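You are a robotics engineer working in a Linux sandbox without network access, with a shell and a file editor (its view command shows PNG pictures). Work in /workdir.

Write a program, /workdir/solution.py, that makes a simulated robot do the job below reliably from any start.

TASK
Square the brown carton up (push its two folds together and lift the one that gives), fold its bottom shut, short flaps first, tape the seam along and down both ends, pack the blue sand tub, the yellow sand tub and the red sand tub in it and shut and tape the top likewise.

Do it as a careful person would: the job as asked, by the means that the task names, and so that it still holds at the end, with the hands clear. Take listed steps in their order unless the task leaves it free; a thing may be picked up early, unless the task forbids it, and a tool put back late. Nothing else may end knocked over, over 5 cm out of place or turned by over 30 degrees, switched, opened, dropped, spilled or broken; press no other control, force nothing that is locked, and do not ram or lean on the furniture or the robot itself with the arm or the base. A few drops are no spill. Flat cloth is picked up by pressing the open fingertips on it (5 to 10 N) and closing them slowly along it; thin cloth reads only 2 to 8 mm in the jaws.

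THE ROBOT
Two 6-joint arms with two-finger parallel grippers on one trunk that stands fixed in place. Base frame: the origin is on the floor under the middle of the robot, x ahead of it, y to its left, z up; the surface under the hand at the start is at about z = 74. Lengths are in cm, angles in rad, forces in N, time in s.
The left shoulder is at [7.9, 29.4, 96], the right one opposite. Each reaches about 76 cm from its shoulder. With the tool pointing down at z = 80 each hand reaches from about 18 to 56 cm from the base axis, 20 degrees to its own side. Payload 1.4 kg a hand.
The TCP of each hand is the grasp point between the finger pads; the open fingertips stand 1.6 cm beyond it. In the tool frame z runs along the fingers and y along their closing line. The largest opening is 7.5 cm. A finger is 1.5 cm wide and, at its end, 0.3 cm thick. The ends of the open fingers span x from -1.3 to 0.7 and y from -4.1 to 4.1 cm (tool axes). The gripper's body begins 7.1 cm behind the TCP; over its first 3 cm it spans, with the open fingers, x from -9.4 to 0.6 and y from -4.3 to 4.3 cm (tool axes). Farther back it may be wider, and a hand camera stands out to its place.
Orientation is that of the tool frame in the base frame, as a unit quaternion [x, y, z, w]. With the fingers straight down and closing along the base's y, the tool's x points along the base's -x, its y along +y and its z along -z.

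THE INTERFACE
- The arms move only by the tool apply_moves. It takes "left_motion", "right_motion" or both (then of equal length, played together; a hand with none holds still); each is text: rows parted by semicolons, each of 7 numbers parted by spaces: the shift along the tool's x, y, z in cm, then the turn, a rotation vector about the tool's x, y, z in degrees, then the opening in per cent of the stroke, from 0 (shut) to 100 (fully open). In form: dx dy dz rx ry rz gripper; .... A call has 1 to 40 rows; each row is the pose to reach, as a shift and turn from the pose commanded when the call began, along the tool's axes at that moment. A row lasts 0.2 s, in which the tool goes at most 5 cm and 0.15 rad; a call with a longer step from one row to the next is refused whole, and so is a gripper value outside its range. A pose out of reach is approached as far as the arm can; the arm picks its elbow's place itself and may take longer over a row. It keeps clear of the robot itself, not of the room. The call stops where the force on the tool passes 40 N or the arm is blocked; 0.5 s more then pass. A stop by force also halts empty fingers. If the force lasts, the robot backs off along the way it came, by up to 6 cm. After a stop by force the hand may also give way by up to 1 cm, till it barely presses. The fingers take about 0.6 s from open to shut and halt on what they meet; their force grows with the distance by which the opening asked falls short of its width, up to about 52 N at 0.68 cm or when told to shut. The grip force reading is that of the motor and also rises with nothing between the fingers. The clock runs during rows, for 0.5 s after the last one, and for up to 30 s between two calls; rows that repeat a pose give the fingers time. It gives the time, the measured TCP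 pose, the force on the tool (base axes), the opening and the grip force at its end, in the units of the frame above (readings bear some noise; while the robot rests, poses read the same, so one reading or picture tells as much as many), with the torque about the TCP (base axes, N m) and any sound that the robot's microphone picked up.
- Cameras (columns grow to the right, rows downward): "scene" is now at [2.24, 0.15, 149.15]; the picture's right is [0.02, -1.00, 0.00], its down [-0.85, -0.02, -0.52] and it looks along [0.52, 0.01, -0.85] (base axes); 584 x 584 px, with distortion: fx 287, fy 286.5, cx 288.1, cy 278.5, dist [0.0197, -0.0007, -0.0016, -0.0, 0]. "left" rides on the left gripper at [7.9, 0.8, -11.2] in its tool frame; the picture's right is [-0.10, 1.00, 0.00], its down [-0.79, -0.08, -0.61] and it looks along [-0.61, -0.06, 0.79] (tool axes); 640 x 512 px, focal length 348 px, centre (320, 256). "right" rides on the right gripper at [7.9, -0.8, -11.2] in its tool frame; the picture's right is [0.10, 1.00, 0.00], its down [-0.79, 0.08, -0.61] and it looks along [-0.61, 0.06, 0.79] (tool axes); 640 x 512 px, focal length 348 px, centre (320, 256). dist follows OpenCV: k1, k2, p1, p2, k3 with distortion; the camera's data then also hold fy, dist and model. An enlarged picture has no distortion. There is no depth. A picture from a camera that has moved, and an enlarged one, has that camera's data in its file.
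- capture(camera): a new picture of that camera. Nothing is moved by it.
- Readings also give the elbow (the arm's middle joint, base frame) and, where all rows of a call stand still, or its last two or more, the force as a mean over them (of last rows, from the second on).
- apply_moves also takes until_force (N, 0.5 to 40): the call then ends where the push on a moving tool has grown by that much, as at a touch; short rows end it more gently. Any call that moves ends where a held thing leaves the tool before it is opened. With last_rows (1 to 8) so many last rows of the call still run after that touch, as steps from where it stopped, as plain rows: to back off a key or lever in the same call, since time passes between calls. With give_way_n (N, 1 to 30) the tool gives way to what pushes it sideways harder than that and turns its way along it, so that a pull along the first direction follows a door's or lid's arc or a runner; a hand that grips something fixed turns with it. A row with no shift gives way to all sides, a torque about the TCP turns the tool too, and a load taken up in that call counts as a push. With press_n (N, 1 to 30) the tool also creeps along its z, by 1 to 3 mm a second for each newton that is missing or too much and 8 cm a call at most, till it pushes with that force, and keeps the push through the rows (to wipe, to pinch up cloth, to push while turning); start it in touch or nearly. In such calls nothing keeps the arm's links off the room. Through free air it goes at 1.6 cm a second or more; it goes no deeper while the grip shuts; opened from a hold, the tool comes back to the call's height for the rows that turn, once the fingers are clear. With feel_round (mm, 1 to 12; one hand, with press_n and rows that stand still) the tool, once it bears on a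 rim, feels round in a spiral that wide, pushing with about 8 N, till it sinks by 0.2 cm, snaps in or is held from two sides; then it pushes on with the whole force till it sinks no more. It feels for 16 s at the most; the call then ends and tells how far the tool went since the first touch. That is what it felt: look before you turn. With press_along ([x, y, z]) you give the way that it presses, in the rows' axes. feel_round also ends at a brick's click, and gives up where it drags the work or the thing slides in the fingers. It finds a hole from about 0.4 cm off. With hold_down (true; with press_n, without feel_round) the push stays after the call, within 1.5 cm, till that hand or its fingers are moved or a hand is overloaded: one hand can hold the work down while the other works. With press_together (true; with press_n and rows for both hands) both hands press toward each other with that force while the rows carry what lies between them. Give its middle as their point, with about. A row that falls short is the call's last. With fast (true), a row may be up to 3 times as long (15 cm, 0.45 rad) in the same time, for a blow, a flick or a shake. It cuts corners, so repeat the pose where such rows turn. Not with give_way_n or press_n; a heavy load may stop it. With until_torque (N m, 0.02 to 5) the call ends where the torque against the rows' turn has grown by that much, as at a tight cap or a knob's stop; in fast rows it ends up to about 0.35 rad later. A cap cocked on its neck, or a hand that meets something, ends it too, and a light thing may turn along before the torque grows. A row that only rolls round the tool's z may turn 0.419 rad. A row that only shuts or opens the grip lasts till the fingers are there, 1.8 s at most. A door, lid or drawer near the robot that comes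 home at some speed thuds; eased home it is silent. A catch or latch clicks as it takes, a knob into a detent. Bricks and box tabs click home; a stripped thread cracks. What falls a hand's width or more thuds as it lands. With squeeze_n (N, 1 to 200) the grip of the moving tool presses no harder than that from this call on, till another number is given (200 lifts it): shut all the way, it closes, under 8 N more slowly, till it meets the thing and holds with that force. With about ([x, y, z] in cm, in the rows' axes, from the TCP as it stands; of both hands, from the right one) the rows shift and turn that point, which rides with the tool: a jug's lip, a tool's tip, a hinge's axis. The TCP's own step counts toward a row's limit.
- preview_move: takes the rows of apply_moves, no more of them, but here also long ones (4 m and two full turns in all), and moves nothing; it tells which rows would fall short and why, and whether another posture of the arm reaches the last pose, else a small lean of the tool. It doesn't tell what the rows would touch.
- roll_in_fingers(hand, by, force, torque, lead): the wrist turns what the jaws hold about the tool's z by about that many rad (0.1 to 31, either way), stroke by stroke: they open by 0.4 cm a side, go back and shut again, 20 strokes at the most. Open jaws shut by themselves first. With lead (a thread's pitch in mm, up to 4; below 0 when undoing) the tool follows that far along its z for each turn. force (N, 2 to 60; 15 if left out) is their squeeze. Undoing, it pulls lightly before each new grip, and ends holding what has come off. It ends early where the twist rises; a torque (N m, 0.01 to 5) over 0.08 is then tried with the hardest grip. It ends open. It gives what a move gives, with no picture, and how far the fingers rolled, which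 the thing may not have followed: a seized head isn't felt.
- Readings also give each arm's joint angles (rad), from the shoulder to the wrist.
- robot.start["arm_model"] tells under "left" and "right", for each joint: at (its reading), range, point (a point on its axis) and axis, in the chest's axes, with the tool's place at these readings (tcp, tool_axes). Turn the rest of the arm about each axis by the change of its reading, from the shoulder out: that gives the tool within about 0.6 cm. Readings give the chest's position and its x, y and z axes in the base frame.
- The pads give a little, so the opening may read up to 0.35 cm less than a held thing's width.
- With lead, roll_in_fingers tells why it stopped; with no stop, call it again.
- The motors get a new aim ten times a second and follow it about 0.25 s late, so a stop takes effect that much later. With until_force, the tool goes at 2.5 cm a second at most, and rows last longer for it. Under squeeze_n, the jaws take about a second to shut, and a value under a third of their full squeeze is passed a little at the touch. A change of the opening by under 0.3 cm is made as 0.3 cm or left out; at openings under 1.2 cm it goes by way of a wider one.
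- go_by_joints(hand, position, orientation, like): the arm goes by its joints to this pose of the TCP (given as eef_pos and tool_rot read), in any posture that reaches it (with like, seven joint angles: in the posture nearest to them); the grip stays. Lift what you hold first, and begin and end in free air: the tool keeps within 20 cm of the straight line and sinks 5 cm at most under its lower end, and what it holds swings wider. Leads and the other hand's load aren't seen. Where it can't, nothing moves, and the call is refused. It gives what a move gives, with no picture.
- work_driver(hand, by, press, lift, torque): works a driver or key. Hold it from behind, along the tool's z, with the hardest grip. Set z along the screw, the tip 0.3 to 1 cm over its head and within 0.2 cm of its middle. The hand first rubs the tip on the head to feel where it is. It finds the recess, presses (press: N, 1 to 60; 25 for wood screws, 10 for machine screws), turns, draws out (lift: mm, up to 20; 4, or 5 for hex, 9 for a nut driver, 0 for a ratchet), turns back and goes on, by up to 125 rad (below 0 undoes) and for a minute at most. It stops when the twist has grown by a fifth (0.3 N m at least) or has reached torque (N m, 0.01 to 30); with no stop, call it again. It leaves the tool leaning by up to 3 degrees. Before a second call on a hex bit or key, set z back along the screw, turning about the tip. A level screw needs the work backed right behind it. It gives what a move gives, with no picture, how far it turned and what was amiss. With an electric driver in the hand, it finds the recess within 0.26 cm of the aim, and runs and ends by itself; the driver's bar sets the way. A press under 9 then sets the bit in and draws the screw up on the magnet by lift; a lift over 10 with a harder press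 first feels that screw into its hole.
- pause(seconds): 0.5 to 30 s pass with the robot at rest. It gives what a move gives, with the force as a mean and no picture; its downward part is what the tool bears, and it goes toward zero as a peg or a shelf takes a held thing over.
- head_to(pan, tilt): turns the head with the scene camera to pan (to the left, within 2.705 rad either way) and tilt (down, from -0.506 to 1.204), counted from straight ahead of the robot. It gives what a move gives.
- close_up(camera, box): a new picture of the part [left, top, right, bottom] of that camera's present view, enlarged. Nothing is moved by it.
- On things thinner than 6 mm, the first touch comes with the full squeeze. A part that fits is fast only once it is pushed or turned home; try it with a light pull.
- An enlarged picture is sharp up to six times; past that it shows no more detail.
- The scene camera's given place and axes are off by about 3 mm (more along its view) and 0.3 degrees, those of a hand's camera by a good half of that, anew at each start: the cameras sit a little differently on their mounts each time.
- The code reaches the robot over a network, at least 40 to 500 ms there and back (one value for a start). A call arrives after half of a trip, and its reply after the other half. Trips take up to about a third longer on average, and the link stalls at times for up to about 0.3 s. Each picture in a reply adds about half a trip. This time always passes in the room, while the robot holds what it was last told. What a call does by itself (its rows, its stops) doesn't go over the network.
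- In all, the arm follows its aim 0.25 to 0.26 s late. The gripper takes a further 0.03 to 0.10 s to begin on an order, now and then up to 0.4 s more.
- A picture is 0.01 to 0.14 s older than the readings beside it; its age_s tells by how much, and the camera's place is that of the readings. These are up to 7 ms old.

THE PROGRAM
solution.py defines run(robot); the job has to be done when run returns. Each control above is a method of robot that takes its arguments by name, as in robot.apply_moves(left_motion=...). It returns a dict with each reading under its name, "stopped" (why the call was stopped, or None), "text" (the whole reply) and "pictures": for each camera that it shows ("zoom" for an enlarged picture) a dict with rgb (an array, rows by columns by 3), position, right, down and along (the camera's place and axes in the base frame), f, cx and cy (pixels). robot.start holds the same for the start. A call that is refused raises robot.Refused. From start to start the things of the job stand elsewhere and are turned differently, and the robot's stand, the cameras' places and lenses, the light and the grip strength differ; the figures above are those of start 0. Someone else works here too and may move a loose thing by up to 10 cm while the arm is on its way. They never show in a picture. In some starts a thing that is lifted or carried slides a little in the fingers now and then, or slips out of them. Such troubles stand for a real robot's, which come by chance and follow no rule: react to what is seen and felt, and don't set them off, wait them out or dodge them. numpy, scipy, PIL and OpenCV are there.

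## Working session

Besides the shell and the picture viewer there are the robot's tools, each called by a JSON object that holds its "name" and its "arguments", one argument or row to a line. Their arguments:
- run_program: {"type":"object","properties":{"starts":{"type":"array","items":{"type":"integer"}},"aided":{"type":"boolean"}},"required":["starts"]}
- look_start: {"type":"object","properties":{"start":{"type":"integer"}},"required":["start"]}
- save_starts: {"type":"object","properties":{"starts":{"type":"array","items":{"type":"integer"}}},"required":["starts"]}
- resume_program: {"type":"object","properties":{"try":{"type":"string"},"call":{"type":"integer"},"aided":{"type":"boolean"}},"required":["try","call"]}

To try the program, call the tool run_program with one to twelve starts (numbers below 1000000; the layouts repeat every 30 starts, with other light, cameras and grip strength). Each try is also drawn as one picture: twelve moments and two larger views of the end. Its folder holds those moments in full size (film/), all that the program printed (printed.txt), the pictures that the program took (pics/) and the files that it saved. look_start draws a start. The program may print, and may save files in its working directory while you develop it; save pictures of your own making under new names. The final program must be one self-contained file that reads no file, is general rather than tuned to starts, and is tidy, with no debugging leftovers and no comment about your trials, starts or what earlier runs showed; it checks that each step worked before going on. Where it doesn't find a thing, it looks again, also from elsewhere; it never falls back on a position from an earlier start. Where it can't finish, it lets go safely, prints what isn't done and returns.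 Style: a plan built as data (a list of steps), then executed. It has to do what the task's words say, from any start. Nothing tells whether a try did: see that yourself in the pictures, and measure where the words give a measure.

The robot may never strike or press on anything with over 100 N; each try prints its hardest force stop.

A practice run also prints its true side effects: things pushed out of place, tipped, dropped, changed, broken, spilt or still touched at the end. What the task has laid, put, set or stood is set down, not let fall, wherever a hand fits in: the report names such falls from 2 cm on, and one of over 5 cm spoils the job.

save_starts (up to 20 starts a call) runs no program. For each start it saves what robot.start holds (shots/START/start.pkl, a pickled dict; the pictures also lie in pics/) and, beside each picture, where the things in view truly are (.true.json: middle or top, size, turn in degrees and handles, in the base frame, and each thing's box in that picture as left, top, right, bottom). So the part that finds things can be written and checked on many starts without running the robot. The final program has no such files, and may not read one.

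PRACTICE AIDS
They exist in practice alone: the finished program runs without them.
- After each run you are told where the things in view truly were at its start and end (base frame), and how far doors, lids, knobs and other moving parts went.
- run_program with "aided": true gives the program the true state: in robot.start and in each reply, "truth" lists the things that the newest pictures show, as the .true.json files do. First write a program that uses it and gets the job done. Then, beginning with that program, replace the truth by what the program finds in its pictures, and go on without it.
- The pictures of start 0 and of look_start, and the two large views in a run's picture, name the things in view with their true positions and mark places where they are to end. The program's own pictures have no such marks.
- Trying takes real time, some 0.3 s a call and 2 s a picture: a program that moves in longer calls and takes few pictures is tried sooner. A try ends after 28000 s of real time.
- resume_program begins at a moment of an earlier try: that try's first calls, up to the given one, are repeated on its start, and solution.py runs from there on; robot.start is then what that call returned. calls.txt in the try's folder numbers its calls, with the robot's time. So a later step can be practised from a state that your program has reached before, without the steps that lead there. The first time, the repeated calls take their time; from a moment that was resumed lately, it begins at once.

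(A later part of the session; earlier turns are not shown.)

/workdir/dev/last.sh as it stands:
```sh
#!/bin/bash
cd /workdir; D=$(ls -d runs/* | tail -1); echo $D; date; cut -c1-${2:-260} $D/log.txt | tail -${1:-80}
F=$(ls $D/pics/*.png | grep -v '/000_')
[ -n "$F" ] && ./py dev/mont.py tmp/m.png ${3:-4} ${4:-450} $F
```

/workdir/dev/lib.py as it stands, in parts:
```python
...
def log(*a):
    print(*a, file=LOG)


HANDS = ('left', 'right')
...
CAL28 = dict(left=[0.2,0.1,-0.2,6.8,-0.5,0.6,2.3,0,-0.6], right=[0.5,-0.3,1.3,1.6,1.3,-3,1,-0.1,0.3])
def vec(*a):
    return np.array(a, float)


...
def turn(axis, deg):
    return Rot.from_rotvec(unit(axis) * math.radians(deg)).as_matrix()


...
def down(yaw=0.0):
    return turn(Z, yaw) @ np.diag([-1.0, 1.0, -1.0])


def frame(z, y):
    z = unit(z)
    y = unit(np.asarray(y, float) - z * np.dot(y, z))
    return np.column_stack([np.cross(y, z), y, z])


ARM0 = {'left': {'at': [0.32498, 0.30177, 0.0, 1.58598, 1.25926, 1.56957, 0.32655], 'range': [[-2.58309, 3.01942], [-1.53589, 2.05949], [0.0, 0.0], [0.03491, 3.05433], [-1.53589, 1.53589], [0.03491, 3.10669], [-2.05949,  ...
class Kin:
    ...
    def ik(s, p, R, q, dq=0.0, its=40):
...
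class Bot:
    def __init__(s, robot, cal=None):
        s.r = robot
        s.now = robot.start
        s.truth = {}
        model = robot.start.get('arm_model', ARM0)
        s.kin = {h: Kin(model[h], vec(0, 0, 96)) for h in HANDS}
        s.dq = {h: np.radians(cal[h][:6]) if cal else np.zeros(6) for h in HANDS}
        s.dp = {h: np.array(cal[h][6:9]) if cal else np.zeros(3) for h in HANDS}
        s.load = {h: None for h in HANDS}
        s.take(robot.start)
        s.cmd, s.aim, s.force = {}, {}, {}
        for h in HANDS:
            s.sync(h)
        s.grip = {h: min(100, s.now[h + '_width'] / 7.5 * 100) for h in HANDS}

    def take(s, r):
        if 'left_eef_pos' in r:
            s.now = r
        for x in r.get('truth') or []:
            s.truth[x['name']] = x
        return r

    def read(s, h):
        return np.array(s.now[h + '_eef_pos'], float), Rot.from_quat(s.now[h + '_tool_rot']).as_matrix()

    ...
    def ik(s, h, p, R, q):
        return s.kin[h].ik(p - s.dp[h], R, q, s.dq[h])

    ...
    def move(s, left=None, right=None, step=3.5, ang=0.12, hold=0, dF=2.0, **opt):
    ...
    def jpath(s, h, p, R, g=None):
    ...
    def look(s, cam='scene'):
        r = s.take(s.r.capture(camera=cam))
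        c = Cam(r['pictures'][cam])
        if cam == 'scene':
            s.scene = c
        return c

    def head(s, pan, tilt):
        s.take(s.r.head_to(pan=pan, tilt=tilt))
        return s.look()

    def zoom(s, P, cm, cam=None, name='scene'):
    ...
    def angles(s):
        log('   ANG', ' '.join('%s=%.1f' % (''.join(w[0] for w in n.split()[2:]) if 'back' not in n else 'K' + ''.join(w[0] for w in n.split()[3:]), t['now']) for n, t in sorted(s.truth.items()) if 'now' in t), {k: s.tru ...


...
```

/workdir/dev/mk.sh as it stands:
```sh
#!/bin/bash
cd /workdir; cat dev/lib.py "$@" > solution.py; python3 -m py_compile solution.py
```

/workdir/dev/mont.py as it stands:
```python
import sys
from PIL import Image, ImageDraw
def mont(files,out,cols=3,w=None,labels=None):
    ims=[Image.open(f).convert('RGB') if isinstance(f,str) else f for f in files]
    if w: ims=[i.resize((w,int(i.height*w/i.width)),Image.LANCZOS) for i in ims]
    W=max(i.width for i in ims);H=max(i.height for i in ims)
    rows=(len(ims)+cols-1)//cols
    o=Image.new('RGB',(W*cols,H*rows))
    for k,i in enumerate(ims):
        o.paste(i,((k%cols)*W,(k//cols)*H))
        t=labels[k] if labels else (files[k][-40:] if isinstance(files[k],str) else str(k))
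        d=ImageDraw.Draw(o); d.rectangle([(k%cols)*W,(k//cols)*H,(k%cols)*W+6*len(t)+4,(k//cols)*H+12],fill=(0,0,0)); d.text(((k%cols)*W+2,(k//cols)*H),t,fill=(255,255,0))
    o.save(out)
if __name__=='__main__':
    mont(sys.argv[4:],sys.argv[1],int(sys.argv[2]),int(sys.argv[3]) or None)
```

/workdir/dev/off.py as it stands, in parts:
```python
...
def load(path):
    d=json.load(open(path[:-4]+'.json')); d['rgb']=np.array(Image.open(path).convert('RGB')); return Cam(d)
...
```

View /workdir/tmp/m.png

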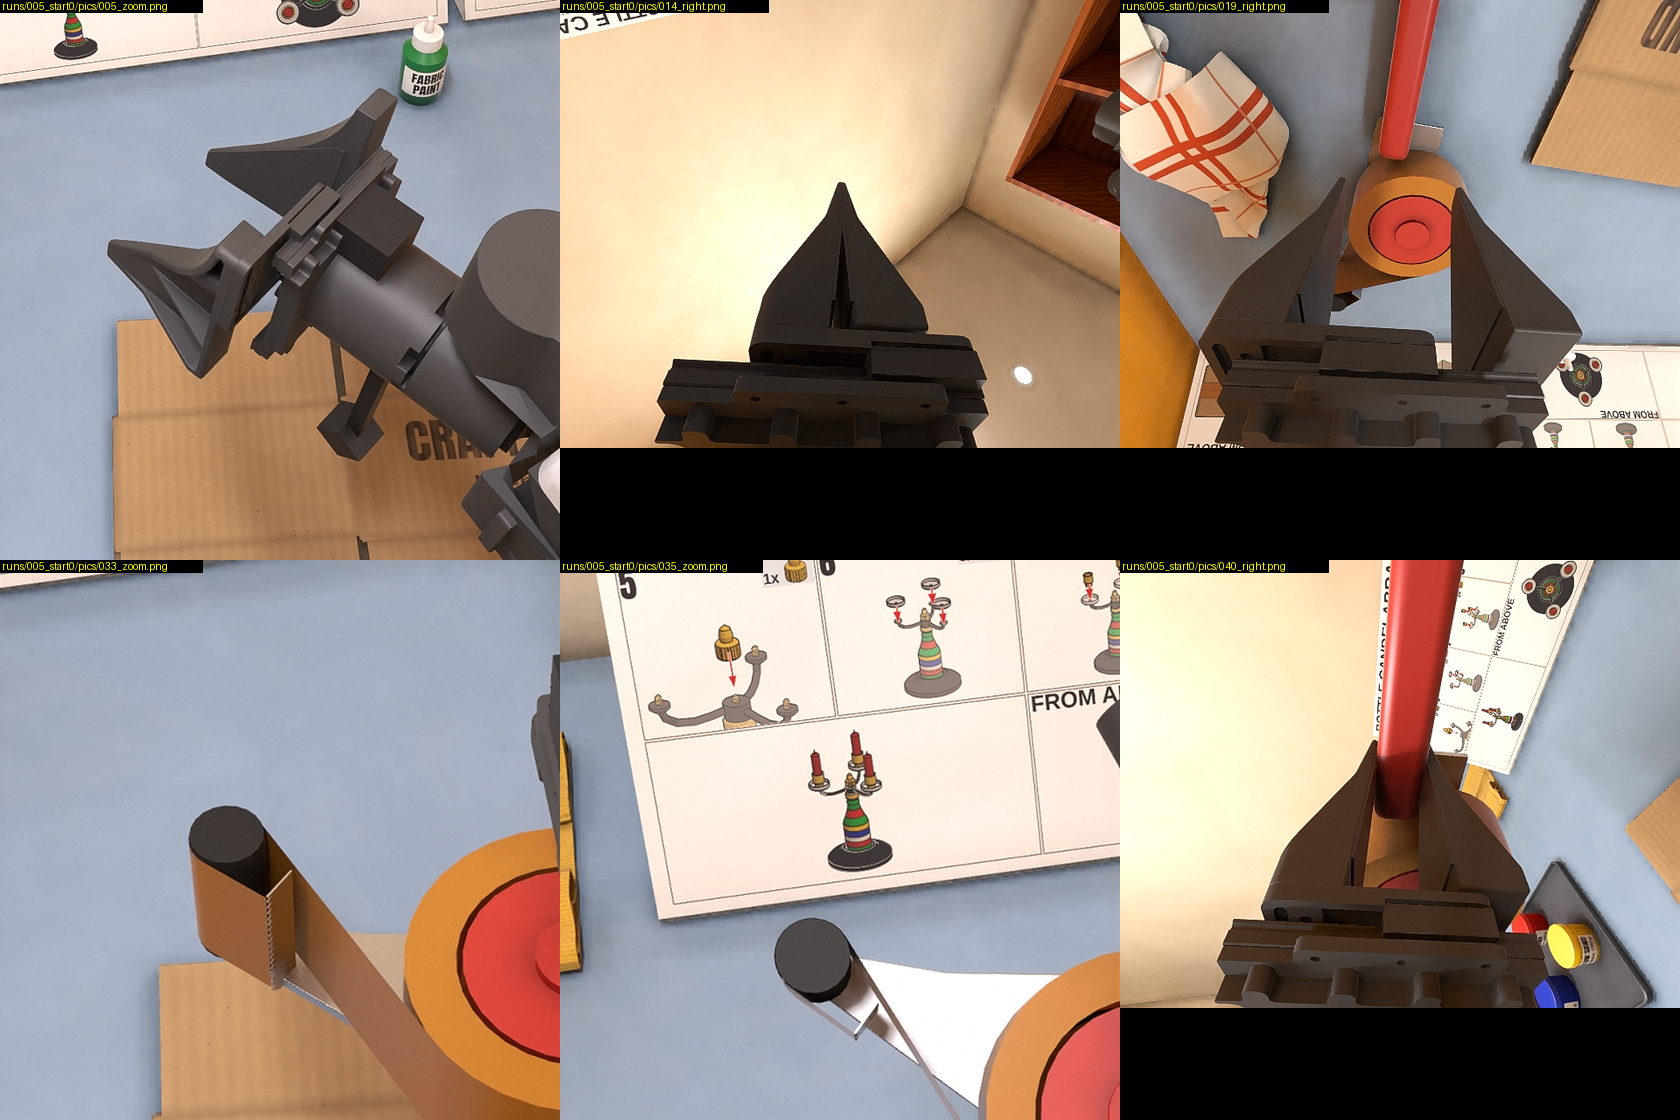

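```bash
cd /workdir && cat dev/off.py | head -40; cat > tmp/s.py <<'E'
from lib import *
import itertools
K={h:Kin(ARM0[h],vec(0,0,96)) for h in HANDS}
def best(h,p,R):
    k=K[h]; side=1 if h=='right' else -1
    az=side*math.atan2(p[1]-k.pt[0][1],p[0]-k.pt[0][0])
    out=(None,-9)
    for q0 in (vec(az,.5,1.6,.3,1.57,0),vec(az,.5,1.6,.3,1.0,1.2),vec(az,.5,1.6,.3,1.0,-1.2),vec(az,.5,1.6,.3,2.2,1.2),vec(az,.5,1.6,.3,2.2,-1.2)):
        q,m=k.ik(p,R,q0,its=25)
        if m>out[1]: out=(q,m)
        if m>0: break
    return out
def grasp(beta,flip):
    z=vec(math.sin(math.radians(beta)),0,-math.cos(math.radians(beta))); return frame(z,Y*(-1 if flip else 1))
def gun(s,th):
    f=turn(np.cross(s,Z),th)@(-Z) if False else None
    t=math.radians(th)
    f=-Z*math.cos(t)+s*math.sin(t); l=-Z*math.sin(t)-s*math.cos(t)
    return np.column_stack([f,l,np.cross(f,l)])
if __name__=='__main__':
  res=[]
  for beta,flip,psi in itertools.product((-25,0,30),(0,1),range(0,360,30)):
    s=turn(Z,psi)@X; G=grasp(beta,flip)
    for cx,cy in ((46,-22),(54,-22)):
        ms=[]
        for top in (92,84.5):
            for ss,dz,th in ((-12.5,-5,-3),(-12,1,-5),(0,1.2,-40),(12,1,-65),(12.5,-5,-70),(12.5,-5,-30)):
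                Rg=gun(s,th); p=vec(cx,cy,top+dz)+s*ss+Rg@vec(-8.5-10.4,-1.8+6.1,0.5)
                ms.append(best('right',p,Rg@G)[1])
                if sum(m<0 for m in ms)>2: break
        if sum(m<0 for m in ms)<=2: print(beta,flip,psi,cx,cy,np.round(ms,2))
E
time ./py tmp/s.py
```

```text
import sys,json,pickle
sys.path.insert(0,'/workdir/dev')
from lib import *
from mont import mont
np.set_printoptions(precision=2,suppress=True,linewidth=200)
ST=pickle.load(open('/workdir/shots/0/start.pkl','rb'))
KIN={h:Kin(ST['arm_model'][h],np.array(ST['chest position'])) for h in HANDS}
Q0={h:KIN[h].at for h in HANDS}
def load(path):
    d=json.load(open(path[:-4]+'.json')); d['rgb']=np.array(Image.open(path).convert('RGB')); return Cam(d)
def plan(c,x0,x1,y0,y1,z,res=0.05,grid=True):
    xs=np.arange(x1,x0,-res); ys=np.arange(y1,y0,-res)
    P=np.stack(np.broadcast_arrays(xs[:,None],ys[None,:],z),-1).astype(float)
    im=c.sample(P).copy()
    if grid:
        for x in range(int(np.ceil(x0)),int(x1)+1):
            for y in range(int(np.ceil(y0)),int(y1)+1):
                cv2.circle(im,(int((y1-y)/res),int((x1-x)/res)),2 if x%5==0 and y%5==0 else 0,(0,255,0),-1)
            if x%5==0: cv2.putText(im,str(x),(0,int((x1-x)/res)),0,0.4,(255,255,0))
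        for y in range(int(np.ceil(y0)),int(y1)+1):
            if y%5==0: cv2.putText(im,str(y),(int((y1-y)/res),10),0,0.4,(255,255,0))
    return Image.fromarray(im)
0 1 60 46 -22 [ 0.33  0.57  0.3   0.19 -0.08  0.24  0.09  0.3   0.3   0.19 -0.01  0.24]
0 1 90 46 -22 [0.49 0.69 0.79 0.49 0.47 0.64 0.31 0.44 0.6  0.49 0.4  0.47]
0 1 90 54 -22 [0.76 0.92 0.96 0.63 0.61 0.79 0.45 0.71 0.65 0.63 0.56 0.57]
0 1 120 46 -22 [ 0.61  0.63  0.53  0.54  0.22  0.42  0.51  0.63  0.3   0.22 -0.14  0.24]
0 1 120 54 -22 [ 0.68  0.7   0.75  0.63  0.28  0.61  0.64  0.7   0.56  0.28 -0.04  0.37]
30 1 120 46 -22 [0.87 0.83 1.01 0.35 0.28 0.93 0.87 0.9  0.73 0.35 0.28 0.72]
30 1 120 54 -22 [0.91 0.71 1.21 0.52 0.45 1.09 0.91 0.94 0.95 0.52 0.45 0.91]
30 1 150 46 -22 [ 0.27 -0.05  0.87  0.39  0.13  0.65  0.58  0.51  0.57  0.13 -0.02  0.35]
real	0m10.909s
user	0m10.841s
sys	0m0.084s
```

```bash
cd /workdir
cat > tmp/g.py <<'E'
def gun_truth(b):
    t = b.truth['red tape gun']
    Rg = turn(Z, t['yaw'])
    return vec(*t['centre']) + Rg @ vec(3.8, 0.95, 0), Rg


def grasp(beta, flip):
    return frame(vec(math.sin(math.radians(beta)), 0, -math.cos(math.radians(beta))), Y * (-1 if flip else 1))


GRIP = vec(-9.5, -1.8, -0.3)
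ROLLER = vec(10.4, -6.1, 0)


def upright(s, th):
    t = math.radians(th)
    f = -Z * math.cos(t) - s * math.sin(t) * -1
    l = -Z * math.sin(t) - s * math.cos(t)
    return np.column_stack([f, l, np.cross(f, l)])


def take_gun(b, p, Rg, G):
    R = Rg @ G; P = p + Rg @ GRIP
    b.move(right=b.jpath('right', P - 9 * R[:, 2], R, 70))
    b.move(right=(P, R), step=2)
    b.move(right=(P, R, 0), hold=2)
    b.load['right'] = (4.5, G.T @ (vec(-1, -1, 0) - GRIP))
    b.move(right=(P + 3 * Z, R), step=1)


def lay_gun(b, p, Rg, G):
    R = Rg @ G; P = p + Rg @ GRIP
    b.move(right=(P + 3 * Z, R))
    b.move(right=(P + 0.3 * Z, R), step=1)
    b.load['right'] = None
    b.move(right=(P, R), step=1)
    b.move(right=(P, R, 70), hold=2)
    b.move(right=(P - 9 * R[:, 2], R))
E
cat > tmp/e.py <<'E'
def run(robot):
    b = Bot(robot, CAL28)
    b.head(-0.5, 1.0)
    b.move(right=b.jpath('right', vec(35, -50, 92), down(-20)))
    b.look()
    log(b.truth['red tape gun'])
    p, Rg = gun_truth(b)
    take_gun(b, p, Rg, grasp(15, 0))
    R2 = turn(Z, 55); p2 = vec(47, -57, 76.6) - R2 @ GRIP
    lay_gun(b, p2, R2, grasp(15, 0))
    b.look(); log(b.truth['red tape gun'], p2)
    G = grasp(20, 1)
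    p, Rg = gun_truth(b)
    take_gun(b, p, Rg, G)
    b.look(); b.look('right'); log(b.truth['red tape gun'])
    s = Y
    def pose(c, th):
        Rg = upright(s, th)
        return c + Rg @ (GRIP - ROLLER), Rg @ G
    b.move(right=(b.aim['right'][0] + 12 * Z, None))
    b.move(right=b.jpath('right', *pose(vec(52, -36, 82), -30)))
    b.look(); b.zoom(vec(52, -36, 85), 20); log(b.truth['red tape gun'])
E
python3 - <<'E'
s=open('/workdir/tmp/g.py').read()
s=s.replace("f = -Z * math.cos(t) - s * math.sin(t) * -1","f = -Z * math.cos(t) + s * math.sin(t)")
open('/workdir/tmp/g.py','w').write(s)
E
dev/mk.sh tmp/g.py tmp/e.py
```

```text
(no output)
```

{"name": "run_program", "arguments": {
  "starts": [28],
  "aided": true
}}

```text
start 28: the program ran to its end; ended at 42 s after 24 calls; force stops 0; side effects: tape gun is still touched; picture: runs/017_start28/film.png
truly, at the start (base frame, cm): brown carton middle [51.5, -16.0, 74.2], turned -90.0 degrees; blue sand tub middle [49.5, 13.7, 76.5], turned -109.0 degrees; brown carton inside top [47.0, -16.0, 81.8], turned -90.0 degrees; yellow sand tub middle [52.3, 4.3, 76.5], turned -71.0 degrees; red sand tub middle [58.5, 12.0, 76.5], turned -102.0 degrees; brown carton left bottom flap middle [43.0, -12.5, 74.8], turned to 0.0 degrees (shut 90.0, open 0.0); brown carton front bottom flap middle [42.6, -16.0, 74.2], turned to 0.0 degrees (shut 90.0, open 0.0); brown carton back bottom flap middle [42.6, -31.0, 75.1], turned to 0.0 degrees (shut 90.0, open 0.0); brown carton left wall middle [51.5, -12.5, 74.8], turned to 2.0 degrees (shut 90.0, open 0.0); brown carton back wall middle [51.5, -31.0, 75.1], turned to 178.0 degrees (shut 90.0, open 0.0); brown carton left top flap middle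 [60.0, -12.5, 74.8], turned to 0.0 degrees (shut 90.0, open 0.0); brown carton front top flap middle [60.4, -16.0, 74.2], turned to 0.0 degrees (shut 90.0, open 0.0); folded yellow t-shirt middle [51.8, 35.8, 77.1], turned -89.0 degrees; folded yellow t-shirt middle [52.9, 35.1, 75.0], turned -91.0 degrees; brown carton back top flap middle [60.4, -31.0, 75.1], turned to 0.0 degrees (shut 90.0, open 0.0); order tray middle [53.5, 9.0, 74.6], turned -90.0 degrees
truly, at the end (base frame, cm): brown carton middle [51.2, -15.5, 74.2], turned -88.0 degrees; blue sand tub middle [49.5, 13.7, 76.5], turned -109.0 degrees; brown carton inside top [46.7, -15.7, 81.8], turned -88.0 degrees; yellow sand tub middle [52.3, 4.3, 76.5], turned -71.0 degrees; red sand tub middle [58.5, 12.0, 76.5], turned -102.0 degrees; red tape gun middle [52.5, -33.6, 97.0], turned -81.0 degrees; brown carton back wall middle [51.6, -30.5, 75.1], turned to 178.0 degrees (shut 90.0, open 0.0); brown carton back top flap middle [60.5, -30.3, 75.1], turned to 0.0 degrees (shut 90.0, open 0.0); brown carton back bottom flap middle [42.7, -30.8, 75.1], turned to 0.0 degrees (shut 90.0, open 0.0); brown carton front top flap middle [60.1, -15.3, 74.2], turned to 0.0 degrees (shut 90.0, open 0.0); brown carton left wall middle [51.1, -12.0, 74.8], turned to 2.0 degrees (shut 90.0, open 0.0); brown carton front bottom flap middle [42.3, -15.8, 74.2], turned to 0.0 degrees (shut 90.0, open 0.0); folded yellow t-shirt middle [51.8, 35.8, 77.1], turned -89.0 degrees; brown carton left top flap middle [59.6, -11.8, 74.8], turned to 0.0 degrees (shut 90.0, open 0.0); brown carton left bottom flap middle [42.6, -12.3, 74.8], turned to 0.0 degrees (shut 90.0, open 0.0); folded yellow t-shirt middle [52.9, 35.1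, 75.0], turned -91.0 degrees
truly, parts that move: brown carton left bottom flap turns from 90 (shut) to 0 (open) degrees: 0 at the start, 0 to 0 on the way, 0 at the end; brown carton front bottom flap turns from 90 (shut) to 0 (open) degrees: 0 at the start, 0 to 0 on the way, 0 at the end; brown carton back bottom flap turns from 90 (shut) to 0 (open) degrees: 0 at the start, 0 to 0 on the way, 0 at the end; brown carton left wall turns from 90 (shut) to 0 (open) degrees: 2 at the start, 2 to 2 on the way, 2 at the end; brown carton back wall turns from 90 (shut) to 0 (open) degrees: 178 at the start, 178 to 178 on the way, 178 at the end; brown carton left top flap turns from 90 (shut) to 0 (open) degrees: 0 at the start, 0 to 0 on the way, 0 at the end; brown carton front top flap turns from 90 (shut) to 0 (open) degrees: 0 at the start, 0 to 0 on the way, 0 at the end; brown carton back top flap turns from 90 (shut) to 0 (open) degrees: 0 at the start, 0 to 0 on the way, 0 at the end
```

```bash
cd /workdir && dev/last.sh 120 250 3 500 | sed 's/Kbf.*lw/lw/'
```

```text
runs/017_start28
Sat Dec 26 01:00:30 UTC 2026
t5 r goal [ 35. -50.  92.] err [-0.1  0.1 -0. ] [-0.  0.  0.] F [-1.  1.  1.] w 7.5
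{'name': 'red tape gun', 'centre': [56.0, -54.0, 76.9], 'size': [30.7, 12.5, 5.8], 'yaw': 5.0, 'tilt': 0, 'foot_top_z': [74.0, 79.8], 'handles': [[46.8, -56.5, 76.9]]}
t7 r goal [ 48.1 -55.5  85.3] err [-0.1  0.2 -0. ] [-0.  0. -0.] F [-5.  3. -0.] w 5.29
t9 r goal [ 50.4 -55.3  76.6] err [0.  0.1 0.1] [0. 0. 0.] F [-0.  0.  1.] w 5.29
t11 r goal [ 50.4 -55.3  76.6] err [ 0.2 -0.   0.2] [-0. -0. -0.] F [-1. -0.  0.] w 2.18
t12 r goal [ 50.4 -55.3  79.6] err [ 0.2 -0.  -0.4] [-0. -0. -0.] F [ 0.  0. -5.] w 2.18
t14 r goal [ 47.  -57.   79.6] err [ 0.1  0.  -0.2] [ 0. -0.  0.] F [ 4. -3. -4.] w 2.18
t16 r goal [ 47.  -57.   76.9] err [ 0.2 -0.1  0.4] [-0. -1.  0.] F [ 0.  1. -2.] w 2.18
t17 r goal [ 47.  -57.   76.6] err [ 0.1 -0.   0.2] [-0. -0.  0.] F [ 9. -8. -1.] w 2.18
t18 r goal [ 47.  -57.   76.6] err [-0.1  0.1  0.1] [-0. -0. -0.] F [ 2. -1.  1.] w 5.29
t20 r goal [ 45.7 -58.9  85.3] err [-0.2  0.  -0.6] [ 0.  0. -0.] F [-8.  5. -1.] w 5.29
{'name': 'red tape gun', 'centre': [49.1, -51.3, 76.9], 'size': [30.7, 12.5, 5.8], 'yaw': 54.0, 'tilt': 0, 'foot_top_z': [74.0, 79.8], 'handles': [[45.0, -59.9, 76.9]]} [ 50.97450247 -48.18561799  76.9       ]
t28 r goal [ 44.6 -58.9  85.1] err [0.1 0.  0.1] [-0. -0.  1.] F [-3.  4. -0.] w 5.29
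t29 r goal [ 46.4 -56.4  76.6] err [-0.  -0.2  0.2] [-0. -0.  0.] F [-2.  0.  2.] w 5.29
t31 r goal [ 46.4 -56.4  76.6] err [ 0.1 -0.2  0.2] [-0. -0. -0.] F [ 2. -2.  0.] w 2.18
t32 r goal [ 46.4 -56.4  79.6] err [ 0.1  0.1 -0.2] [ 0. -1.  0.] F [ 0. -1. -6.] w 2.18
{'name': 'red tape gun', 'centre': [48.7, -50.7, 79.4], 'size': [30.7, 12.5, 5.8], 'yaw': 54.0, 'tilt': 1, 'foot_top_z': [76.3, 82.5], 'handles': [[44.6, -59.3, 79.3]]}
t35 r goal [ 46.4 -56.4  91.6] err [0.3 0.1 0.2] [ 0. -1.  0.] F [-9.  9. -8.] w 2.18
t41 r goal [ 52.3 -29.8 101.4] err [0.2 0.1 0.2] [ 0. -1. -0.] F [ 4. -1. -2.] w 2.18
{'name': 'red tape gun', 'centre': [52.5, -33.6, 97.0], 'size': [30.7, 12.5, 5.8], 'yaw': -81.0, 'tilt': 94, 'foot_top_z': [80.4, 113.6], 'handles': [[51.8, -27.5, 104.3]]}
```

View /workdir/tmp/m.png

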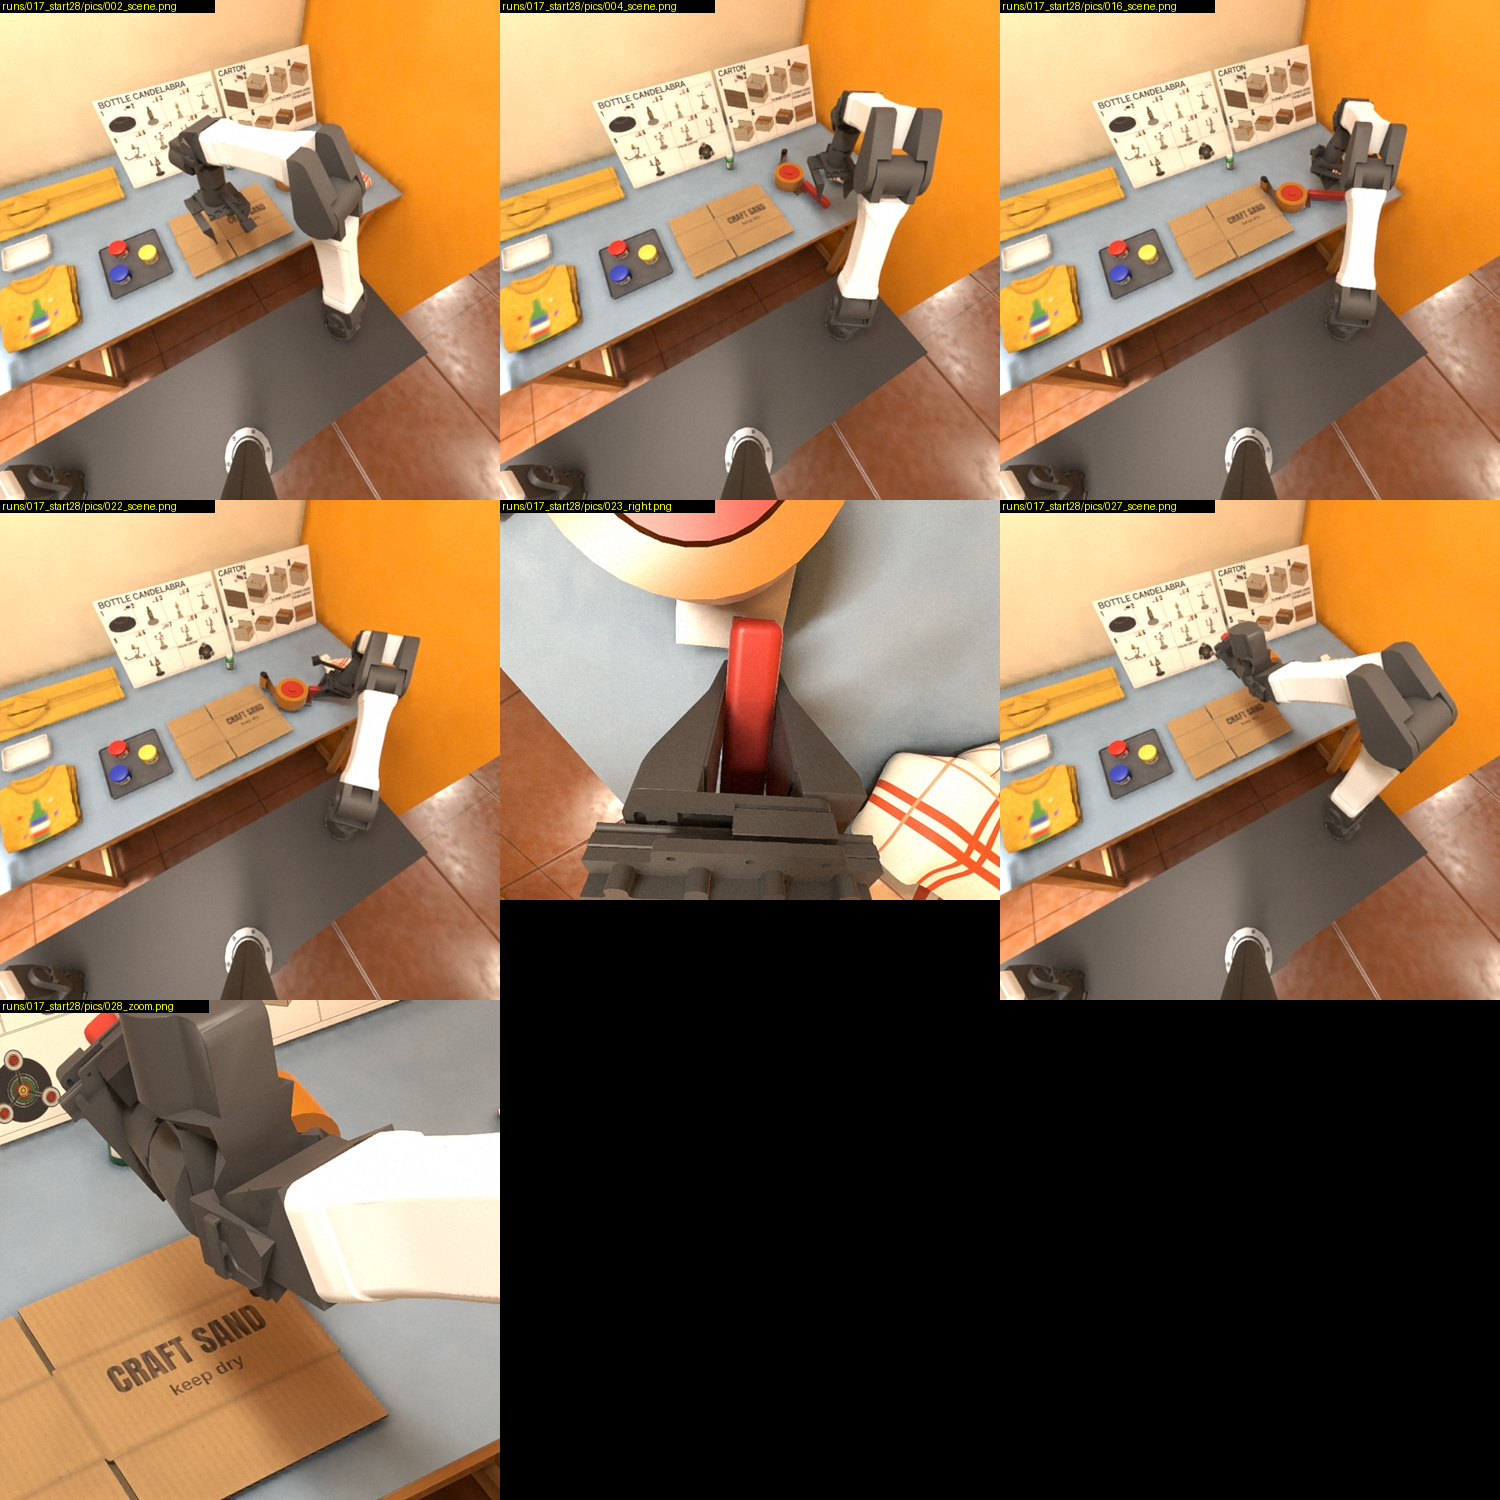

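```bash
cd /workdir && python3 - <<'E'
s=open('dev/lib.py').read()
s=s.replace("""        s.grip = {h: min(100, s.now[h + '_width'] / 7.5 * 100) for h in HANDS}
""","""        s.grip = {h: min(100, s.now[h + '_width'] / 7.5 * 100) for h in HANDS}
        s.m = {}
        if 'RESUME' in globals():
            s.__dict__.update(pickle.loads(RESUME))
            s.take(robot.start)

    def mark(s, name):
        log('MARK', name, s.now['time'])
        with open('state_%s.pkl' % name, 'wb') as f:
            pickle.dump((s.now['time'], pickle.dumps({k: v for k, v in s.__dict__.items() if k not in ('r', 'now', 'kin', 'scene')})), f)
""")
open('dev/lib.py','w').write(s)
E
cat > dev/mk.sh <<'E'
#!/bin/bash
# usage: [R=018:mark] dev/mk.sh files...
cd /workdir; cat dev/lib.py "$@" > solution.py
if [ -n "$R" ]; then python3 - "$R" <<'P'
import sys,glob,pickle
t,m=sys.argv[1].split(':')
d=sorted(glob.glob('runs/%s*'%t))[0]
tm,st=pickle.load(open('%s/state_%s.pkl'%(d,m),'rb'))
calls=[l.split() for l in open(d+'/calls.txt') if l.split() and l.split()[0].isdigit()]
c=[int(l[0]) for l in calls if float(l[1])<=tm+0.051][-1]
open('solution.py','a').write('\nRESUME = %r\nRESUME_AT = %r\n'%(st,m))
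print('resume try',d[5:],'call',c)
P
fi
python3 -m py_compile solution.py
E
python3 - <<'E'
s=open('/workdir/tmp/e.py').read()
s=s.replace("    b.look()\n","").replace("b.look(); b.look('right'); ","").replace("b.look(); b.zoom(vec(52, -36, 85), 20); ","").replace("b.look(); ","")
s+='''    b.mark('up')
    RO = frame(vec(0.75, -0.6, -0.3), vec(0.6, 0.75, 0))
    b.move(left=b.jpath('left', vec(42, -19, 84), RO, 100))
    b.mark('obs')
    b.look('left')
    b.move(right=pose(vec(52, -36, 77.2), -30), step=1)
    b.move(right=pose(vec(52, -36, 76.4), -30) + (0, -4 * Z), step=1)
    b.look('left'); b.angles()
    b.move(right=pose(vec(52, -26, 76.4), -30), step=1)
    b.look('left'); b.angles()
    b.move(right=pose(vec(52, -22, 80), -30) + (0, 0 * Z), step=1)
    b.look('left'); b.angles()
    b.mark('laid')
    b.move(right=pose(vec(52, -22, 82), 20), step=1)
    b.look('left'); b.angles()
    b.move(right=pose(vec(52, -22, 86), 30), step=1)
    b.look('left'); b.angles()
'''
open('/workdir/tmp/e.py','w').write(s)
E
dev/mk.sh tmp/g.py tmp/e.py; head -3 runs/016_start28/calls.txt; tail -2 runs/016_start28/calls.txt
```

```text
1 1.4 s head_to
2 1.7 s capture
3 6.2 s apply_moves
31 84.5 s apply_moves
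32 84.8 s capture
```

{"name": "run_program", "arguments": {
  "starts": [28],
  "aided": true
}}

```text
start 28: the program ran to its end; ended at 63 s after 31 calls; force stops 0; side effects: tape gun is still touched; picture: runs/018_start28/film.png
truly, at the start (base frame, cm): brown carton middle [51.5, -16.0, 74.2], turned -90.0 degrees; blue sand tub middle [49.5, 13.7, 76.5], turned -109.0 degrees; brown carton inside top [47.0, -16.0, 81.8], turned -90.0 degrees; yellow sand tub middle [52.3, 4.3, 76.5], turned -71.0 degrees; red sand tub middle [58.5, 12.0, 76.5], turned -102.0 degrees; brown carton left bottom flap middle [43.0, -12.5, 74.8], turned to 0.0 degrees (shut 90.0, open 0.0); brown carton front bottom flap middle [42.6, -16.0, 74.2], turned to 0.0 degrees (shut 90.0, open 0.0); brown carton back bottom flap middle [42.6, -31.0, 75.1], turned to 0.0 degrees (shut 90.0, open 0.0); brown carton left wall middle [51.5, -12.5, 74.8], turned to 2.0 degrees (shut 90.0, open 0.0); brown carton back wall middle [51.5, -31.0, 75.1], turned to 178.0 degrees (shut 90.0, open 0.0); brown carton left top flap middle [60.0, -12.5, 74.8], turned to 0.0 degrees (shut 90.0, open 0.0); brown carton front top flap middle [60.4, -16.0, 74.2], turned to 0.0 degrees (shut 90.0, open 0.0); folded yellow t-shirt middle [51.8, 35.8, 77.1], turned -89.0 degrees; folded yellow t-shirt middle [52.9, 35.1, 75.0], turned -91.0 degrees; brown carton back top flap middle [60.4, -31.0, 75.1], turned to 0.0 degrees (shut 90.0, open 0.0); order tray middle [53.5, 9.0, 74.6], turned -90.0 degrees
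truly, at the end (base frame, cm): blue sand tub middle [49.5, 13.7, 76.5], turned -109.0 degrees; brown carton inside top [46.7, -15.6, 81.8], turned -88.0 degrees; yellow sand tub middle [52.3, 4.3, 76.5], turned -71.0 degrees; red sand tub middle [58.5, 12.0, 76.5], turned -102.0 degrees; red tape gun middle [52.0, -34.0, 95.5], turned 88.0 degrees; brown carton front bottom flap middle [42.3, -15.7, 74.2], turned to 0.0 degrees (shut 90.0, open 0.0); brown carton left bottom flap middle [42.6, -12.2, 74.8], turned to 0.0 degrees (shut 90.0, open 0.0); brown carton left wall middle [51.1, -12.0, 74.8], turned to 2.0 degrees (shut 90.0, open 0.0); brown carton back bottom flap middle [42.7, -30.7, 75.1], turned to 0.0 degrees (shut 90.0, open 0.0); brown carton back wall middle [51.6, -30.5, 75.1], turned to 178.0 degrees (shut 90.0, open 0.0); brown carton right bottom flap middle [43.2, -34.2, 74.4], turned to 0.0 degrees (shut 90.0, open 0.0); brown carton front top flap middle [60.0, -15.2, 74.2], turned to 0.0 degrees (shut 90.0, open 0.0); brown carton left top flap middle [59.5, -11.7, 74.8], turned to 0.0 degrees (shut 90.0, open 0.0); brown carton back top flap middle [60.5, -30.2, 75.1], turned to 0.1 degrees (shut 90.0, open 0.0); order tray middle [53.5, 9.0, 74.6], turned -90.0 degrees; green fabric paint middle [78.0, -37.0, 77.9], turned -90.0 degrees
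truly, parts that move: brown carton left bottom flap turns from 90 (shut) to 0 (open) degrees: 0 at the start, 0 to 0 on the way, 0 at the end; brown carton front bottom flap turns from 90 (shut) to 0 (open) degrees: 0 at the start, 0 to 0 on the way, 0 at the end; brown carton back bottom flap turns from 90 (shut) to 0 (open) degrees: 0 at the start, 0 to 0 on the way, 0 at the end; brown carton left wall turns from 90 (shut) to 0 (open) degrees: 2 at the start, 2 to 2 on the way, 2 at the end; brown carton back wall turns from 90 (shut) to 0 (open) degrees: 178 at the start, 178 to 178 on the way, 178 at the end; brown carton left top flap turns from 90 (shut) to 0 (open) degrees: 0 at the start, 0 to 0 on the way, 0 at the end; brown carton front top flap turns from 90 (shut) to 0 (open) degrees: 0 at the start, 0 to 0 on the way, 0 at the end; brown carton back top flap turns from 90 (shut) to 0 (open) degrees: 0 at the start, 0 to 0.1 on the way, 0.1 at the end
```

```bash
cd /workdir && dev/last.sh 18 250 3 560 | sed 's/Kbf.*lw/lw/'
```

```text
runs/018_start28
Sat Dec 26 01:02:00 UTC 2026
t34 r goal [ 46.5 -56.3  91.6] err [ 0.2 -0.1  0.2] [ 0. -1. -0.] F [10. -9. -3.] w 2.18
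t40 r goal [ 52.3 -29.8 101.4] err [ 0.2 -0.   0.3] [ 0. -0. -0.] F [ 8.  2. -2.] w 2.18
{'name': 'red tape gun', 'centre': [52.3, -33.5, 97.4], 'size': [30.7, 12.5, 5.8], 'yaw': -87.0, 'tilt': 91, 'foot_top_z': [81.0, 113.9], 'handles': [[52.1, -27.3, 104.7]]}
MARK up 40.1
t46 l goal [ 42. -19.  84.] err [-0.   0.  -0.4] [ 0.  0. -0.] F [-3.  5.  2.] w 7.5
MARK obs 46.5
t49 r goal [ 52.3 -29.8  96.6] err [-0.1  0.1  0.4] [ 0. -1. -0.] F [ 1.  0. -2.] w 2.18
t50 r goal [ 52.3 -29.8  95.8] err [-0.5 -0.  -0.9] [-0.  2.  0.] F [1. 1. 0.] w 2.18
   ANG lw=2.0 rbf=0.0 {'centre': [51.2, -15.5, 74.2], 'yaw': -88.0, 'tilt': 0}
t53 r goal [ 52.3 -19.8  95.8] err [-0.5 -0.7 -0.9] [-2.  2. -0.] F [-3. -4. -4.] w 2.18
   ANG lw=2.0 rbf=0.0 {'centre': [51.2, -15.5, 74.2], 'yaw': -88.0, 'tilt': 0}
t56 r goal [ 52.3 -15.8  99.4] err [ 0.6 -3.9 -1.5] [-7.  4. -2.] F [  5. -17. -10.] w 2.18
   ANG lw=2.0 rbf=0.0 {'centre': [51.2, -15.5, 74.2], 'yaw': -88.0, 'tilt': 0}
MARK laid 56.2
t61 r goal [ 52.3 -32.8  99.2] err [0.  0.2 0.1] [ 0. -0. -0.] F [-4.  2. -5.] w 2.18
   ANG lw=2.0 rbf=0.0 {'centre': [51.2, -15.5, 74.2], 'yaw': -88.0, 'tilt': 0}
t63 r goal [ 52.3 -35.7 101.1] err [-0.   0.1  0.2] [ 0. -0.  0.] F [-4.  2. -6.] w 2.18
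   ANG lw=2.0 rbf=0.0 {'centre': [51.2, -15.5, 74.2], 'yaw': -88.0, 'tilt': 0}
```

View /workdir/tmp/m.png

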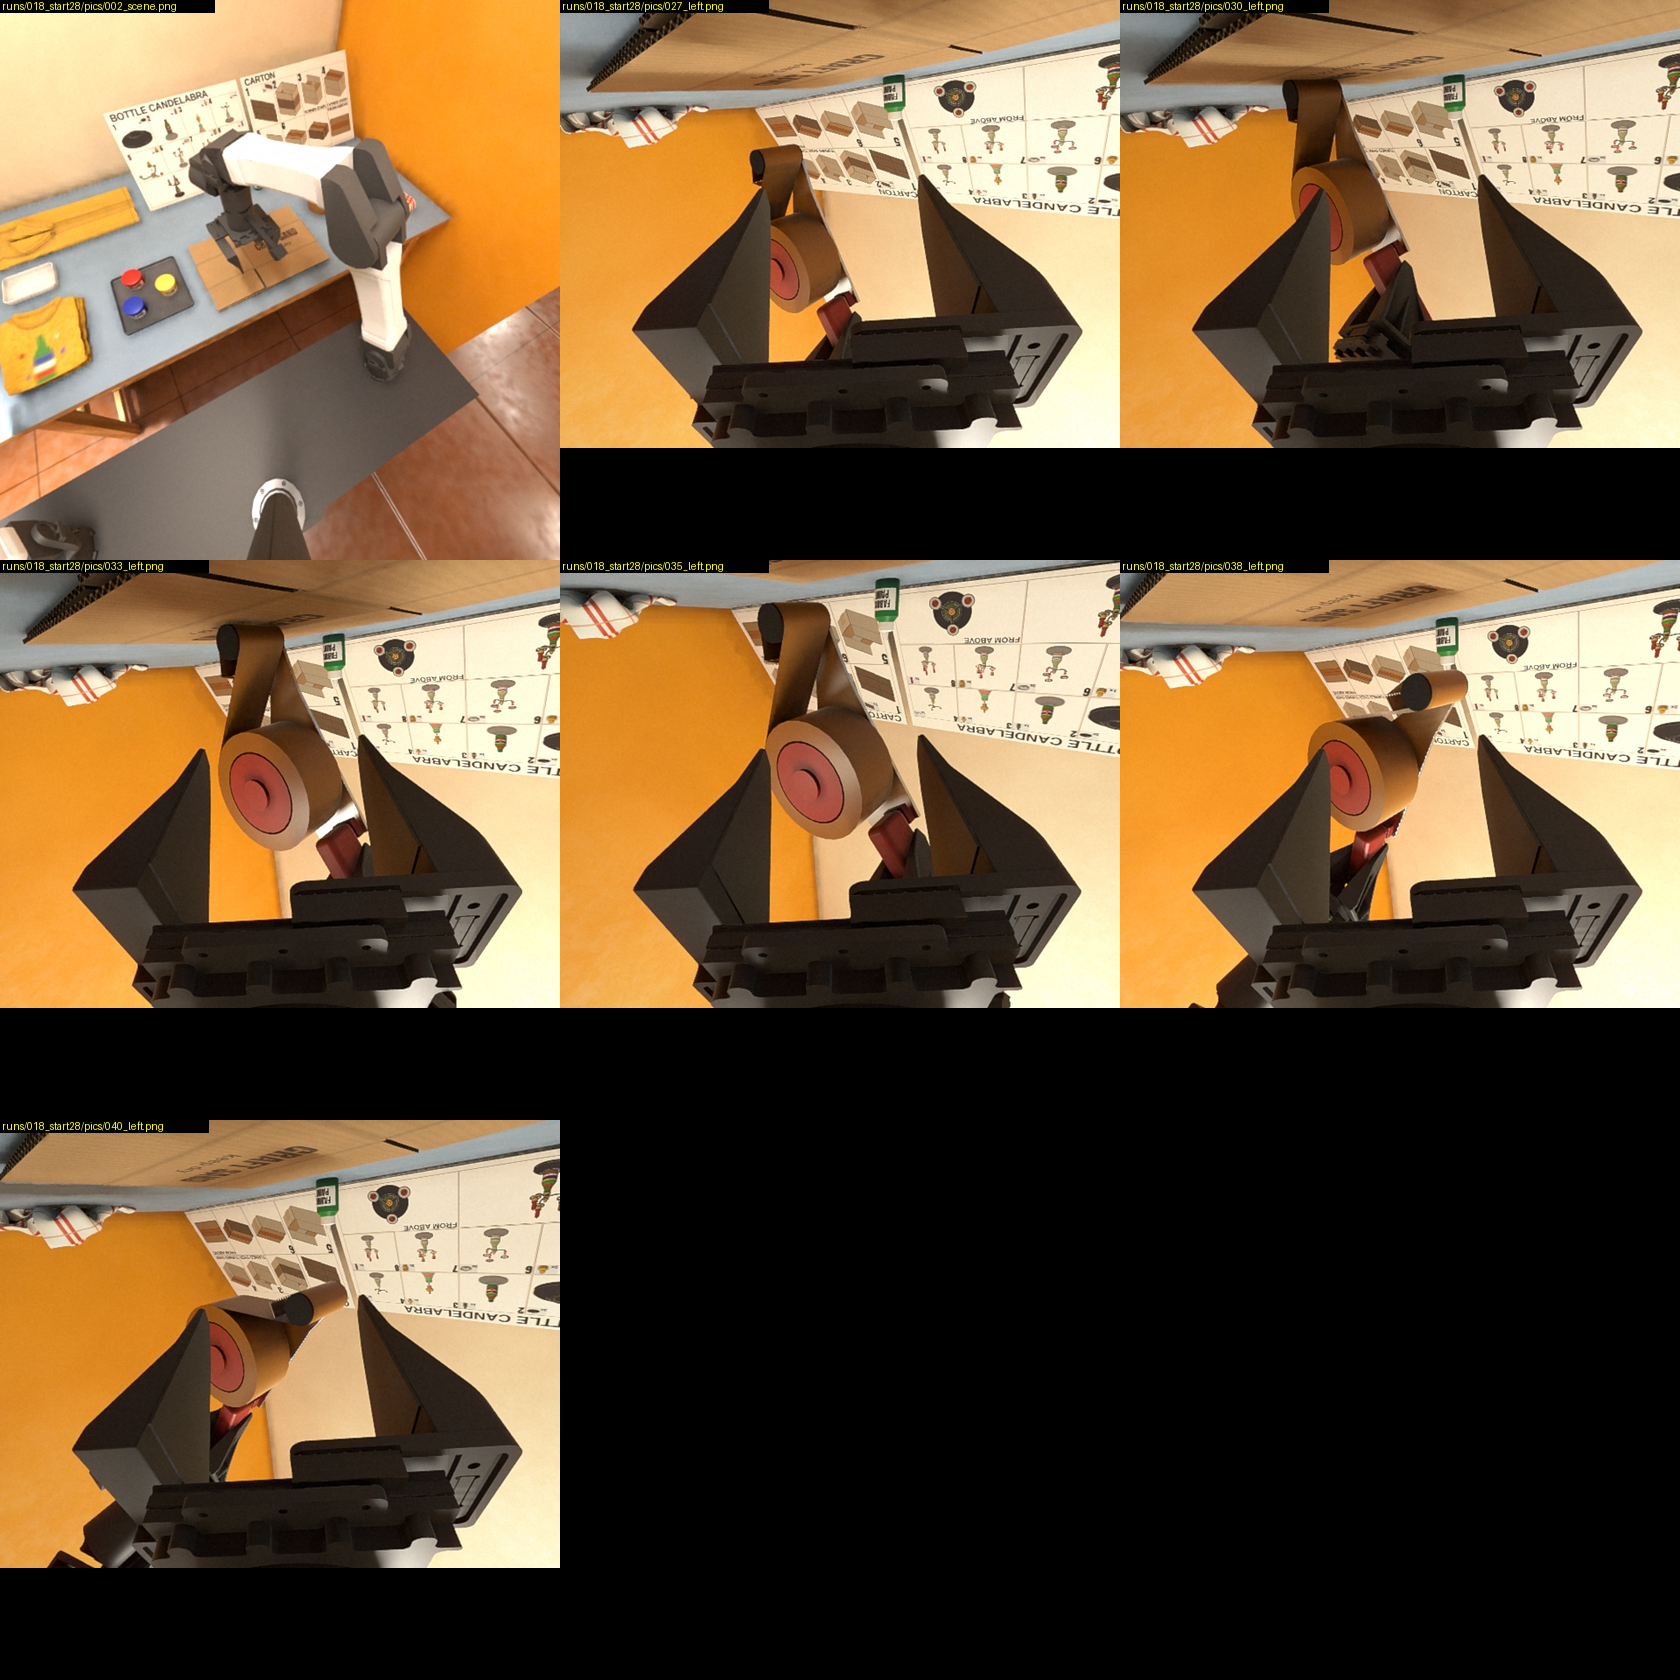

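```bash
cd /workdir && cat > tmp/e.py <<'E'
def run(robot):
    b = Bot(robot, CAL28)
    G = grasp(20, 1); s = Y
    def pose(c, th):
        Rg = upright(s, th)
        return c + Rg @ (GRIP - ROLLER), Rg @ G
    RO = frame(vec(0.55, -0.75, -0.45), vec(0.75, 0.55, 0))
    b.move(left=b.jpath('left', vec(45, -6, 87), RO, 100))
    b.mark('obs')
    for th in (-30, 10, 35):
        b.move(right=pose(vec(52, -36, 79), th), step=2)
        b.move(right=pose(vec(52, -36, 76.0), th) + (0, -9 * Z), step=1, hold=3)
        b.angles()
        b.move(right=pose(vec(52, -29, 76.0), th), step=1)
        b.move(right=pose(vec(52, -27, 78), th) + (0, 0 * Z), step=1)
        c = b.look('left'); b.angles()
        b.zoom(vec(52, -30, 77), 10, c, 'left')
E
R=018:up dev/mk.sh tmp/g.py tmp/e.py
```

```text
resume try 018_start28 call 18
```

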